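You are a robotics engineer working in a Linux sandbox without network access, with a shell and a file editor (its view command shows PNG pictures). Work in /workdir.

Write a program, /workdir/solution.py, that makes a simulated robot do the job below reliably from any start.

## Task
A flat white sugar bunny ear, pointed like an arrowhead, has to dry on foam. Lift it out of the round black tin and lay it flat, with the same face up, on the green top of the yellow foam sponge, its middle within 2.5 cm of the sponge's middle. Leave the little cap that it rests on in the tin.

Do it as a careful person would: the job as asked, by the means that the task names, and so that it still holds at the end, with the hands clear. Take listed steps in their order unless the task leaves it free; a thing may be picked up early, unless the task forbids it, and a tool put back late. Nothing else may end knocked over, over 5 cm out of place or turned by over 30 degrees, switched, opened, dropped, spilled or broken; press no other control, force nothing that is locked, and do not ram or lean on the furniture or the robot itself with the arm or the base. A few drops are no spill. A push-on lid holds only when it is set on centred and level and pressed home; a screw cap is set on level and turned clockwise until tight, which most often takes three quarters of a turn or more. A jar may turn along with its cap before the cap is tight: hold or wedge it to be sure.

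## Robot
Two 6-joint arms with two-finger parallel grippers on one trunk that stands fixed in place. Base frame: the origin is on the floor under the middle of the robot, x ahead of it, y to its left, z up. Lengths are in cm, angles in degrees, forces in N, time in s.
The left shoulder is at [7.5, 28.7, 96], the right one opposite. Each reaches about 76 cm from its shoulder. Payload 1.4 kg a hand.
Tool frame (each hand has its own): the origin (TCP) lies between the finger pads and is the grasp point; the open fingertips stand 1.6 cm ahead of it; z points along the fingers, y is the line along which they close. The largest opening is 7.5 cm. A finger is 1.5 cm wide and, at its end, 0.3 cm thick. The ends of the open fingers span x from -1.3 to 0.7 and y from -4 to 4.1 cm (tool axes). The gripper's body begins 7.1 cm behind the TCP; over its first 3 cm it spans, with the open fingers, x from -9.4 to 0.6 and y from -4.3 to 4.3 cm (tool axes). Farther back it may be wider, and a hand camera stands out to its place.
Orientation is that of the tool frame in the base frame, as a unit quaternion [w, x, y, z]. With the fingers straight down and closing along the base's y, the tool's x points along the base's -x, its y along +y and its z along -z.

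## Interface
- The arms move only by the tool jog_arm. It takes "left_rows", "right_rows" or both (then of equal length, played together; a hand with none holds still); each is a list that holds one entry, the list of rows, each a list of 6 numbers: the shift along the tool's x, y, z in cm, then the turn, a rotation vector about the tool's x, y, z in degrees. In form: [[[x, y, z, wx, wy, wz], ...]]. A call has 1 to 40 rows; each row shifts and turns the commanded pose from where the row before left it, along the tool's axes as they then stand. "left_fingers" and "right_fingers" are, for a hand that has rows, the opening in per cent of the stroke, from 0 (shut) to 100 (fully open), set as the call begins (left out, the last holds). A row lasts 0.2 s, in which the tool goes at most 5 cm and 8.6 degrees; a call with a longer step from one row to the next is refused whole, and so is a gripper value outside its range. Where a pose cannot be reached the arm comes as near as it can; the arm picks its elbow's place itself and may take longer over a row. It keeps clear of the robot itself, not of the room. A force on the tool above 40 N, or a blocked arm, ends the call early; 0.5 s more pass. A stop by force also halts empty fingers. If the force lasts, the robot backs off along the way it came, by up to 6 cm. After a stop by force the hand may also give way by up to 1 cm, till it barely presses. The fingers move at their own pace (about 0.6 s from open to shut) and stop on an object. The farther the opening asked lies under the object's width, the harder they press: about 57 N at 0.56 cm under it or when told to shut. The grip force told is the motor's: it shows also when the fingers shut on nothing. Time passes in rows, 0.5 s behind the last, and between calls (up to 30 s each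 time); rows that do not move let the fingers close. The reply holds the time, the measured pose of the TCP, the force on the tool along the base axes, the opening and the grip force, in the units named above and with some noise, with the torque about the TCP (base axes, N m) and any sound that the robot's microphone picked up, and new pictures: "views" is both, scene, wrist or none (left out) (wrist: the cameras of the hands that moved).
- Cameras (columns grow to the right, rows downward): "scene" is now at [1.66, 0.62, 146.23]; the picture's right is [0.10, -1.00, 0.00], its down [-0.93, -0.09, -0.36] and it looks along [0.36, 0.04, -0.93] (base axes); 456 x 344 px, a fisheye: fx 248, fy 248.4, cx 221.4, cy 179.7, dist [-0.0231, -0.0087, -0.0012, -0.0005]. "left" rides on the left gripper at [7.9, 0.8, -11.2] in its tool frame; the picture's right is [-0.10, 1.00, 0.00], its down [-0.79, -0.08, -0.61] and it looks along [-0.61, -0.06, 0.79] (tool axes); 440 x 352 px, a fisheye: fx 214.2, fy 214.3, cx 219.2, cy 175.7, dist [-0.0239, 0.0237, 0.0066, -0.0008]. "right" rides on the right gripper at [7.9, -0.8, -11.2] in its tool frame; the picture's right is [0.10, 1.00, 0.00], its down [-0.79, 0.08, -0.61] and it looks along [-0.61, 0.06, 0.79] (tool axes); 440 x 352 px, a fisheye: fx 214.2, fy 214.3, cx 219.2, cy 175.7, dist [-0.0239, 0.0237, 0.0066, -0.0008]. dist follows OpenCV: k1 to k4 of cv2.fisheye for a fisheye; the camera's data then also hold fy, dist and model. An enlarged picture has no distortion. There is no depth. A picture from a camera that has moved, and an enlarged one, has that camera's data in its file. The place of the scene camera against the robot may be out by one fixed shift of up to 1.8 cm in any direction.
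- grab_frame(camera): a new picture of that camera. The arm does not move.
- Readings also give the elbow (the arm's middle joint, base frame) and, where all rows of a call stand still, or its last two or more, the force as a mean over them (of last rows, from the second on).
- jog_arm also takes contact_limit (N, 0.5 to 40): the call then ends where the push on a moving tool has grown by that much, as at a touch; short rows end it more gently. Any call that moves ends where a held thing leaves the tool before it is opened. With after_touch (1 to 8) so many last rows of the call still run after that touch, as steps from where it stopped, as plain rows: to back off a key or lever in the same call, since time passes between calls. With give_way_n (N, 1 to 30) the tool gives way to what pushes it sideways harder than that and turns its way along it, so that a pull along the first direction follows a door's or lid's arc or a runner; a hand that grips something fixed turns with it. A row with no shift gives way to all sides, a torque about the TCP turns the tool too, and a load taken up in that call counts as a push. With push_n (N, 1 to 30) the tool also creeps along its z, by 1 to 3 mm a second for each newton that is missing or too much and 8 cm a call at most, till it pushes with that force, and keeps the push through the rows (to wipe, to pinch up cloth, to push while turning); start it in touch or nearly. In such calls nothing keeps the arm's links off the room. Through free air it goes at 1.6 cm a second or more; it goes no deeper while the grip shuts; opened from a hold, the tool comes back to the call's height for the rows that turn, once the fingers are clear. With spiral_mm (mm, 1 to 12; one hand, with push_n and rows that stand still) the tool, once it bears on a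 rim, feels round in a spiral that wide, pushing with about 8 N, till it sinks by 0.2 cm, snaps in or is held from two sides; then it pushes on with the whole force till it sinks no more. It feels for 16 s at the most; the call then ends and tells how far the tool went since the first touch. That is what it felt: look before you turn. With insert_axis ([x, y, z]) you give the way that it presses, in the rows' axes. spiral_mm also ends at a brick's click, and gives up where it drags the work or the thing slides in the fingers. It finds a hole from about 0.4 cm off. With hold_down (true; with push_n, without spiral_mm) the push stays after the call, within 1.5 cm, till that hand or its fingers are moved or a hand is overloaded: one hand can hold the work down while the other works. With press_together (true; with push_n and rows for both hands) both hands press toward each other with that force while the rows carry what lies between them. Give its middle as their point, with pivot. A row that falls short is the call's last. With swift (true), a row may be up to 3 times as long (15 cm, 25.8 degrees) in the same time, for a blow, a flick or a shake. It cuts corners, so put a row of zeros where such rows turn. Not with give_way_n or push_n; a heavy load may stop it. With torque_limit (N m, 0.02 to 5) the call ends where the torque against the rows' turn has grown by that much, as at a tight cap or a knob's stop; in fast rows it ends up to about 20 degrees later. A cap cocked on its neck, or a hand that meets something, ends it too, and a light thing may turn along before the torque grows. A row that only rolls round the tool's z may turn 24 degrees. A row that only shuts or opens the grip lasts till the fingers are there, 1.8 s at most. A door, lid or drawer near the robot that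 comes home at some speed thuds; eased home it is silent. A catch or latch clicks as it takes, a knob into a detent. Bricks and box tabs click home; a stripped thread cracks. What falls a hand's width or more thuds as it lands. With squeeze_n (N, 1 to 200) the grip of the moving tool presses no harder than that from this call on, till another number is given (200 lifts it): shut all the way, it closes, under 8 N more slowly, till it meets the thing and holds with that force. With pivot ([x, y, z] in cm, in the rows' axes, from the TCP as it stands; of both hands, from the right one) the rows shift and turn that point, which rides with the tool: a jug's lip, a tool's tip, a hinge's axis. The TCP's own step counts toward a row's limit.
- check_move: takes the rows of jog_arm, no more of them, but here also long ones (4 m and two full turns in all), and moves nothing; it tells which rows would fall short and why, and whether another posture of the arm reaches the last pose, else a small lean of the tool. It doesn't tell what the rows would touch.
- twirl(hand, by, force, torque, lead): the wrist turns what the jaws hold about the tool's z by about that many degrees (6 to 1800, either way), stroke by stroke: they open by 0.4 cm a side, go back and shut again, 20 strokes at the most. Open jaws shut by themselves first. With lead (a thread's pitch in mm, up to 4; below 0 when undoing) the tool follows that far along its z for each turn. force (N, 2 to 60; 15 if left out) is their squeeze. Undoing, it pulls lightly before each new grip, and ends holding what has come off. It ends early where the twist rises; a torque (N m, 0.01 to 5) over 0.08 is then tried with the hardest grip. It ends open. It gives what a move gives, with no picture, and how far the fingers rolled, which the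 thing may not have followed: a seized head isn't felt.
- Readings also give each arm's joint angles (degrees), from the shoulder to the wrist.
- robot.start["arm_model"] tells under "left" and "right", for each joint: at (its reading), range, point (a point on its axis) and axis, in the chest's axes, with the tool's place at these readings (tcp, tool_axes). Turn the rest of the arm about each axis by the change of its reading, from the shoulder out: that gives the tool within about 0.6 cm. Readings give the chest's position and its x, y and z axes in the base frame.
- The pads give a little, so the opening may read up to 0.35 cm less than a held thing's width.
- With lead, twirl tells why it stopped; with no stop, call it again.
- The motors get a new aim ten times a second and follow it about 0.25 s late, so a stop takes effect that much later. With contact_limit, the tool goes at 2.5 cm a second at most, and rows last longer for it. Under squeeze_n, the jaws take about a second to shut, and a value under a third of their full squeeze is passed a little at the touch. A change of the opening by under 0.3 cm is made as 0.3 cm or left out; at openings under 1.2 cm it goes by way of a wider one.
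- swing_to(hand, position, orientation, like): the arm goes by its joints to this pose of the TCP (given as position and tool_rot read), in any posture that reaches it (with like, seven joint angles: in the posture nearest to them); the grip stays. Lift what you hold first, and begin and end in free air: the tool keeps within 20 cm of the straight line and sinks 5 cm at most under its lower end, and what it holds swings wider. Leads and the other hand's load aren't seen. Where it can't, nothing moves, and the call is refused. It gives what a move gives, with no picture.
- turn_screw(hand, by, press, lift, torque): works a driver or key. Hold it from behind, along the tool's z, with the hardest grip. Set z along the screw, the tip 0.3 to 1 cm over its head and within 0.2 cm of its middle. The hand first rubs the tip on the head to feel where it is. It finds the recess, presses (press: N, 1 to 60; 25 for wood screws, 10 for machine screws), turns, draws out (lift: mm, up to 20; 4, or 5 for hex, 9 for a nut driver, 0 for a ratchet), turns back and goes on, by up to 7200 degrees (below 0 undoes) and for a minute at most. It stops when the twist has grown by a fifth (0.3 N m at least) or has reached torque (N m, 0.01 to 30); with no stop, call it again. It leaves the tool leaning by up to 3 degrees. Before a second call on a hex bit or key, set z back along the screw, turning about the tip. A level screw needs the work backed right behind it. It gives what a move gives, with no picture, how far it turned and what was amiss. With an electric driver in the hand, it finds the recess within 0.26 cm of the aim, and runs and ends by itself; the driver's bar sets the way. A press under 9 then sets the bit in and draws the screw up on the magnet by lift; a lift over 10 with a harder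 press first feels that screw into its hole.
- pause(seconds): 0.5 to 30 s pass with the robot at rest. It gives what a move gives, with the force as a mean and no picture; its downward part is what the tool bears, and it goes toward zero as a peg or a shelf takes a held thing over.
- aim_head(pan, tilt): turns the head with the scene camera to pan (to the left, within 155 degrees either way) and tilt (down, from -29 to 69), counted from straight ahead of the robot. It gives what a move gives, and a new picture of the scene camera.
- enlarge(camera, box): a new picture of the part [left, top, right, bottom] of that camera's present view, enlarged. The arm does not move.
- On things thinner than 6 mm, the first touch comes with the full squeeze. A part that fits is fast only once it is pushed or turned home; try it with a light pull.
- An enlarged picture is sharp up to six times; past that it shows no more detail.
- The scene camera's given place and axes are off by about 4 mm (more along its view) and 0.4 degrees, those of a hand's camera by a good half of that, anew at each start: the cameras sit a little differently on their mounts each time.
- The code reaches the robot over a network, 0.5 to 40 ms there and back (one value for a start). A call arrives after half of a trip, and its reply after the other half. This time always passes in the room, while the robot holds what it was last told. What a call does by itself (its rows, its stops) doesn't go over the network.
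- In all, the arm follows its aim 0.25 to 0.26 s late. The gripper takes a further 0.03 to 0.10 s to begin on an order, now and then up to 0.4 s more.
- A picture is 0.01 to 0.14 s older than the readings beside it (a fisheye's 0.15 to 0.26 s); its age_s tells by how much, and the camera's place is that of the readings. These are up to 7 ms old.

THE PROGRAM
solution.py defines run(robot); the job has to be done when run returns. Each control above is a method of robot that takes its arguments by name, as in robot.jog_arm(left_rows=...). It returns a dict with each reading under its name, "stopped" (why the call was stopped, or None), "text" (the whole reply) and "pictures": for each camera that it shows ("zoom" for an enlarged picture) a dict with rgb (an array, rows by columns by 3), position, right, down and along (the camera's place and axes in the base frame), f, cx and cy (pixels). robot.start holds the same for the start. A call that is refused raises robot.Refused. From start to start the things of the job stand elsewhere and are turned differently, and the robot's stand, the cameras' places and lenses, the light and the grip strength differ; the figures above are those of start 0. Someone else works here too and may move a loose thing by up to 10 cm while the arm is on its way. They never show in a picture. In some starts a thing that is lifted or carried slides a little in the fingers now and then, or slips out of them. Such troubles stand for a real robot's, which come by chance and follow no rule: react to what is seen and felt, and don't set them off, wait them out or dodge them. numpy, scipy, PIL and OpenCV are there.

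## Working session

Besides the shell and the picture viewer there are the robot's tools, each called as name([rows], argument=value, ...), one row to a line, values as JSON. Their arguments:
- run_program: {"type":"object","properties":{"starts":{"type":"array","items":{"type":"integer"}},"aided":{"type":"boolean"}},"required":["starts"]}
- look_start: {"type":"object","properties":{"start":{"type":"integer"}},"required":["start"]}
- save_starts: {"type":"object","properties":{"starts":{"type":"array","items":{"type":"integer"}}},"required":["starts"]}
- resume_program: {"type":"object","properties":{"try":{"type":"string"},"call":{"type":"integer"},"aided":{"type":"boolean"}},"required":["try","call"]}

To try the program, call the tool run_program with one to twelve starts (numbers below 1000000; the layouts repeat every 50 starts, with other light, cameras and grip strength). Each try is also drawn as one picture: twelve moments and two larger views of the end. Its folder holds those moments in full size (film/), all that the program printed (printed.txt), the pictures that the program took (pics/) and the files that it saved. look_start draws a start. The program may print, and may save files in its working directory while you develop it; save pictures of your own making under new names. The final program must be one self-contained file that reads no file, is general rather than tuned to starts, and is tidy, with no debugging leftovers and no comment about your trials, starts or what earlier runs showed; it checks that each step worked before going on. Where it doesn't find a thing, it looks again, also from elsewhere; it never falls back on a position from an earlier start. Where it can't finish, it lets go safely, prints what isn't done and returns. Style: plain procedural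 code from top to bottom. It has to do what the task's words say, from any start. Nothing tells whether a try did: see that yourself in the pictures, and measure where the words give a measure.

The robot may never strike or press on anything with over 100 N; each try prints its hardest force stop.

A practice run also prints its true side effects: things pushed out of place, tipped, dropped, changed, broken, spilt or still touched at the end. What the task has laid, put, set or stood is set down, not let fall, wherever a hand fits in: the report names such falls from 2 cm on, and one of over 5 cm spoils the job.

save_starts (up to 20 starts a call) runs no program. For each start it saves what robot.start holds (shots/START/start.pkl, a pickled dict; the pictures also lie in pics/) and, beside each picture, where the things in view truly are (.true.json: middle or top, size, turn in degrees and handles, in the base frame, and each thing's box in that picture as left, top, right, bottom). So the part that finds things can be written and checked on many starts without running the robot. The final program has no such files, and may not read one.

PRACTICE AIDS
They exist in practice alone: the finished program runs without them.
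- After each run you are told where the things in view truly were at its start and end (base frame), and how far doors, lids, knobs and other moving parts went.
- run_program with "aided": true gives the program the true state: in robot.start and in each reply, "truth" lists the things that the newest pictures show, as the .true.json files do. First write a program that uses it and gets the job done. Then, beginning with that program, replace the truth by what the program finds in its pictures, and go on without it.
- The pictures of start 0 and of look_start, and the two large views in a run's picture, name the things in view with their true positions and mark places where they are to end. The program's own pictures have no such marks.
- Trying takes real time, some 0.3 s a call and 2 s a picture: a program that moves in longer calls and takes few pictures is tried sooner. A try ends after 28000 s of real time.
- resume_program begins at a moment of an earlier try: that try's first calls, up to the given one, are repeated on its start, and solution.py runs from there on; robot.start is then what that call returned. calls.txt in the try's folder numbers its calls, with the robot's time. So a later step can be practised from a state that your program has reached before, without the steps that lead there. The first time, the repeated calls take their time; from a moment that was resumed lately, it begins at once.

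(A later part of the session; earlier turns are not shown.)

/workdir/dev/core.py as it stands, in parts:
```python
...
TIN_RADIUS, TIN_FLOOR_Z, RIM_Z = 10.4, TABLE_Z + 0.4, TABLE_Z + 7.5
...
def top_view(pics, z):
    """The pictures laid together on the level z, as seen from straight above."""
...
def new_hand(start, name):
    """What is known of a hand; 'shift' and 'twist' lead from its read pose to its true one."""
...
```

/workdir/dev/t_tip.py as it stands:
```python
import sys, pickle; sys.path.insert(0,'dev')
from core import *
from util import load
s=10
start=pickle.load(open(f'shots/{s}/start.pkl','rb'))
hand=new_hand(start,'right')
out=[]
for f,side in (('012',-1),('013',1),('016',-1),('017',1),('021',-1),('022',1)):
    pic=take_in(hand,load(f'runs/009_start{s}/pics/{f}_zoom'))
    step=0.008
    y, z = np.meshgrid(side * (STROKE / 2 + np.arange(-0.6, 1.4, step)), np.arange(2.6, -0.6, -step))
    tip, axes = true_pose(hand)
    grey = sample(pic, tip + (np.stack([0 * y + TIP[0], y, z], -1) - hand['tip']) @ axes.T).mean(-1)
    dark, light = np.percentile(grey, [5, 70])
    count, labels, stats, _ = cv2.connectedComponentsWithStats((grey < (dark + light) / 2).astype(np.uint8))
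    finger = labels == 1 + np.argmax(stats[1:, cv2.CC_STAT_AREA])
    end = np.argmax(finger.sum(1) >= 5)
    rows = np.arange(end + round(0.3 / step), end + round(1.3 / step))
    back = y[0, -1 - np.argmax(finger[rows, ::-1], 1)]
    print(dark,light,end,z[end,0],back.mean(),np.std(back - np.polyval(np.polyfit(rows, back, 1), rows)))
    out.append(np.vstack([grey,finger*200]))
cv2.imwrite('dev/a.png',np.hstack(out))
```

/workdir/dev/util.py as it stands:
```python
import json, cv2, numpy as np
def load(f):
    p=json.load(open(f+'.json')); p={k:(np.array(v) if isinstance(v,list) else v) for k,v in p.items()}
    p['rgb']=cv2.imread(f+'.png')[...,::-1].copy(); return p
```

View /workdir/dev/a.png

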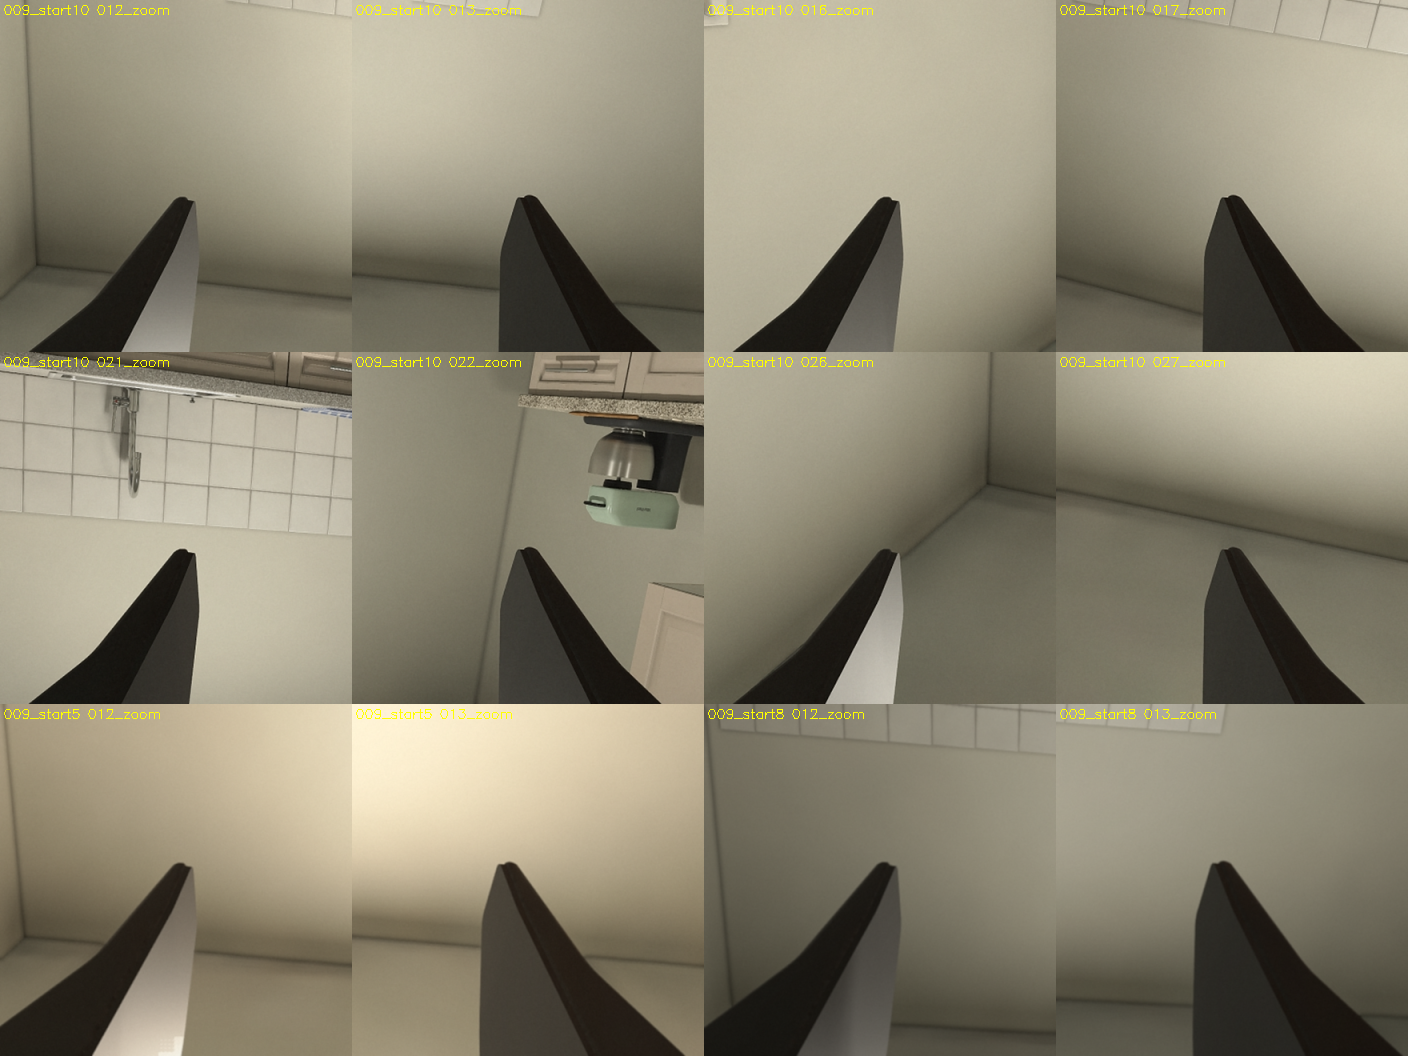

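```bash
cd /workdir; sed -i 's/np.arange(2.6, -0.6, -step)/np.arange(3.2, -1.6, -step)/' dev/t_tip.py; python dev/t_tip.py; python - <<'E'
import sys, pickle; sys.path.insert(0,'dev')
from core import *
np.set_printoptions(suppress=True,precision=3, linewidth=200)
for s in range(30):
    start=pickle.load(open(f'shots/{s}/start.pkl','rb'))
    print(s,*[ (new_hand(start,n)['eye'], Rotation.from_matrix(new_hand(start,n)['eye_axes']).as_rotvec(degrees=True), start['pictures'][n]['f'],start['pictures'][n]['cx'],start['pictures'][n]['cy']) for n in ('right',)])
E
cat runs/009_start10/pics/012_zoom.json; echo; cat runs/009_start5/pics/012_zoom.json
```

```text
25.0 136.33333333333334 318 0.6559999999999979 -4.101806451612904 0.2824622344324307
21.0 158.33333333333334 311 0.711999999999998 4.15541935483871 0.002329420124580173
24.666666666666668 177.33333333333334 318 0.6559999999999979 -3.9809677419354847 0.002342875575610615
21.0 161.66666666666666 311 0.711999999999998 4.153032258064517 0.00235059009075958
20.666666666666668 189.66666666666666 318 0.6559999999999979 -3.981612903225807 0.0023524893057907206
22.0 131.0 311 0.711999999999998 4.152322580645163 0.0024016751765620534
0 (array([  8.015,  -0.729, -11.177]), array([ 30.404,  27.664, -81.066]), 214.2, 219.2, 175.7)
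1 (array([  7.925,  -0.824, -11.188]), array([ 30.511,  27.697, -81.135]), 214.2, 219.2, 175.7)
2 (array([  7.965,  -0.715, -11.164]), array([ 30.53 ,  27.68 , -81.015]), 214.2, 219.2, 175.7)
3 (array([  7.951,  -0.868, -11.176]), array([ 30.517,  27.774, -81.055]), 214.2, 219.2, 175.7)
4 (array([  8.017,  -0.803, -11.167]), array([ 30.454,  27.733, -81.127]), 214.2, 219.2, 175.7)
5 (array([  7.925,  -0.796, -11.207]), array([ 30.631,  27.645, -81.005]), 214.2, 219.2, 175.7)
6 (array([  7.998,  -0.785, -11.204]), array([ 30.57 ,  27.697, -81.133]), 214.2, 219.2, 175.7)
7 (array([  7.983,  -0.818, -11.181]), array([ 30.449,  27.853, -81.062]), 214.2, 219.2, 175.7)
8 (array([  7.909,  -0.834, -11.227]), array([ 30.544,  27.699, -81.019]), 214.2, 219.2, 175.7)
9 (array([  7.919,  -0.724, -11.185]), array([ 30.602,  27.73 , -81.037]), 214.2, 219.2, 175.7)
10 (array([  7.89 ,  -0.745, -11.146]), array([ 30.553,  27.661, -81.037]), 214.2, 219.2, 175.7)
11 (array([  7.981,  -0.825, -11.212]), array([ 30.562,  27.603, -81.144]), 214.2, 219.2, 175.7)
12 (array([  7.927,  -0.725, -11.185]), array([ 30.624,  27.767, -81.16 ]), 214.2, 219.2, 175.7)
13 (array([  7.862,  -0.815, -11.197]), array([ 30.502,  27.734, -81.161]), 214.2, 219.2, 175.7)
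14 (array([  7.896,  -0.739, -11.171]), array([ 30.517,  27.702, -81.029]), 214.2, 219.2, 175.7)
15 (array([  7.984,  -0.823, -11.177]), array([ 30.6  ,  27.737, -81.097]), 214.2, 219.2, 175.7)
16 (array([  7.916,  -0.725, -11.157]), array([ 30.636,  27.79 , -81.042]), 214.2, 219.2, 175.7)
17 (array([  7.872,  -0.763, -11.162]), array([ 30.555,  27.809, -81.026]), 214.2, 219.2, 175.7)
18 (array([  7.968,  -0.869, -11.136]), array([ 30.55 ,  27.666, -81.079]), 214.2, 219.2, 175.7)
19 (array([  7.873,  -0.808, -11.161]), array([ 30.582,  27.643, -81.076]), 214.2, 219.2, 175.7)
20 (array([  7.868,  -0.793, -11.195]), array([ 30.488,  27.807, -81.088]), 214.2, 219.2, 175.7)
21 (array([  7.881,  -0.806, -11.194]), array([ 30.585,  27.588, -81.044]), 214.2, 219.2, 175.7)
22 (array([  7.931,  -0.704, -11.17 ]), array([ 30.599,  27.788, -81.017]), 214.2, 219.2, 175.7)
23 (array([  7.997,  -0.819, -11.2  ]), array([ 30.6  ,  27.757, -81.077]), 214.2, 219.2, 175.7)
24 (array([  7.92 ,  -0.834, -11.18 ]), array([ 30.484,  27.833, -81.205]), 214.2, 219.2, 175.7)
25 (array([  7.888,  -0.753, -11.181]), array([ 30.602,  27.684, -81.036]), 214.2, 219.2, 175.7)
26 (array([  7.908,  -0.839, -11.177]), array([ 30.746,  27.666, -80.968]), 214.2, 219.2, 175.7)
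27 (array([  8.02 ,  -0.812, -11.169]), array([ 30.645,  27.751, -81.072]), 214.2, 219.2, 175.7)
28 (array([  7.925,  -0.722, -11.182]), array([ 30.603,  27.769, -81.152]), 214.2, 219.2, 175.7)
29 (array([  7.918,  -0.785, -11.157]), array([ 30.641,  27.655, -81.117]), 214.2, 219.2, 175.7)
{"position": [29.82, -43.01, 99.64], "right": [-0.0225, 0.994, -0.1069], "down": [-0.3914, 0.0897, 0.9158], "along": [0.92, 0.0623, 0.3871], "f": 1152.1, "cx": 543.2, "cy": 391.2, "age_s": 0.202}
{"position": [29.71, -43.2, 99.5], "right": [-0.0185, 0.9946, -0.1028], "down": [-0.3887, 0.0876, 0.9172], "along": [0.9212, 0.057, 0.385], "f": 1152.1, "cx": 543.2, "cy": 391.2, "age_s": 0.192}[ WARN:0@0.476] global loadsave.cpp:1063 imwrite_ Unsupported depth image for selected encoder is fallbacked to CV_8U.
```

```bash
cd /workdir; python - <<'E'
import pickle, numpy as np
d=pickle.load(open('shots/0/start.pkl','rb'))
print([k for k in d])
for n in ('left','right'):
    m=d['arm_model'][n]
    for k,v in m.items(): print(n,k,v)
E
sed -n 1,200p dev/lib.py | grep -n "def " 
```

```text
['stopped', 'text', 't', 'left_position', 'left_tool_rot', 'left_contact_force', 'left_torque', 'left_gripper_width', 'left_grip_force', 'left_joint angles', 'left_elbow', 'right_position', 'right_tool_rot', 'right_contact_force', 'right_torque', 'right_gripper_width', 'right_grip_force', 'right_joint angles', 'right_elbow', 'chest position', 'chest axes', 'head pan, tilt', 'pictures', 'arm_model']
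left at [40.29, 9.64, 0.0, 84.25, 85.77, 89.54, 40.12]
left range [[-148.0, 173.0], [-88.0, 118.0], [0.0, 0.0], [2.0, 175.0], [-88.0, 88.0], [2.0, 178.0], [-118.0, 118.0]]
left point [[6.0, 30.0, -4.09], [7.52, 28.7, 0.0], [7.52, 28.7, 0.0], [10.9, 25.85, 26.03], [29.85, 9.78, 30.35], [32.9, 7.2, 22.98], [29.88, 9.71, 19.42]]
left axis [[0.0, 0.0, -1.0], [0.6467, 0.7628, 0.0], [0.0, 0.0, 0.0], [0.6467, 0.7628, 0.0], [0.6467, 0.7628, 0.0], [0.7628, -0.6466, 0.006], [0.0007, 0.01, 1.0]]
left slides [False, False, False, False, False, False, False]
left tcp [25.48, 9.6, 6.33]
left tool_axes [[-1.0, 0.003, 0.0007], [0.003, 0.9999, -0.01], [-0.0007, -0.01, -1.0]]
right at [-31.48, 5.21, 0.0, 89.31, 84.98, 90.67, -31.26]
right range [[-148.0, 173.0], [-88.0, 118.0], [0.0, 0.0], [2.0, 175.0], [-88.0, 88.0], [2.0, 178.0], [-118.0, 118.0]]
right point [[6.0, -30.0, -4.09], [7.71, -31.04, 0.0], [7.71, -31.04, 0.0], [9.75, -32.3, 26.29], [30.98, -45.3, 30.34], [34.41, -47.4, 22.97], [31.04, -45.38, 19.41]]
right axis [[0.0, 0.0, 1.0], [0.5223, 0.8528, 0.0], [0.0, 0.0, 0.0], [0.5223, 0.8528, 0.0], [0.5223, 0.8528, 0.0], [-0.8528, 0.5222, -0.0087], [0.0013, -0.0144, -0.9999]]
right slides [False, False, False, False, False, False, False]
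right tcp [26.66, -45.56, 6.3]
right tool_axes [[-1.0, 0.0039, -0.0014], [0.0039, 0.9999, -0.0144], [0.0013, -0.0144, -0.9999]]
6:def pose(r, h):
10:def yawed(deg):
13:def rows_between(p0, R0, p1, R1, step=3.0, turn=6.0):
23:def tilted(yaw, tilt):
26:def project(pic, P):
```

```bash
cd /workdir; cat > dev/t_top.py <<'E'
import sys, pickle; sys.path.insert(0,'dev')
from core import *
from util import load
out=[]
for s in (2,5,8,12):
    pics=[load(f'runs/009_start{s}/pics/00{k}_zoom') for k in (4,5,6)]
    out.append(top_view(pics,RIM_Z).transpose(1,0,2)[::-1,::-1])
cv2.imwrite('dev/a.png',np.vstack([np.hstack(out[:2]),np.hstack(out[2:])])[...,::-1])
E
python dev/t_top.py
```

```text
(no output)
```

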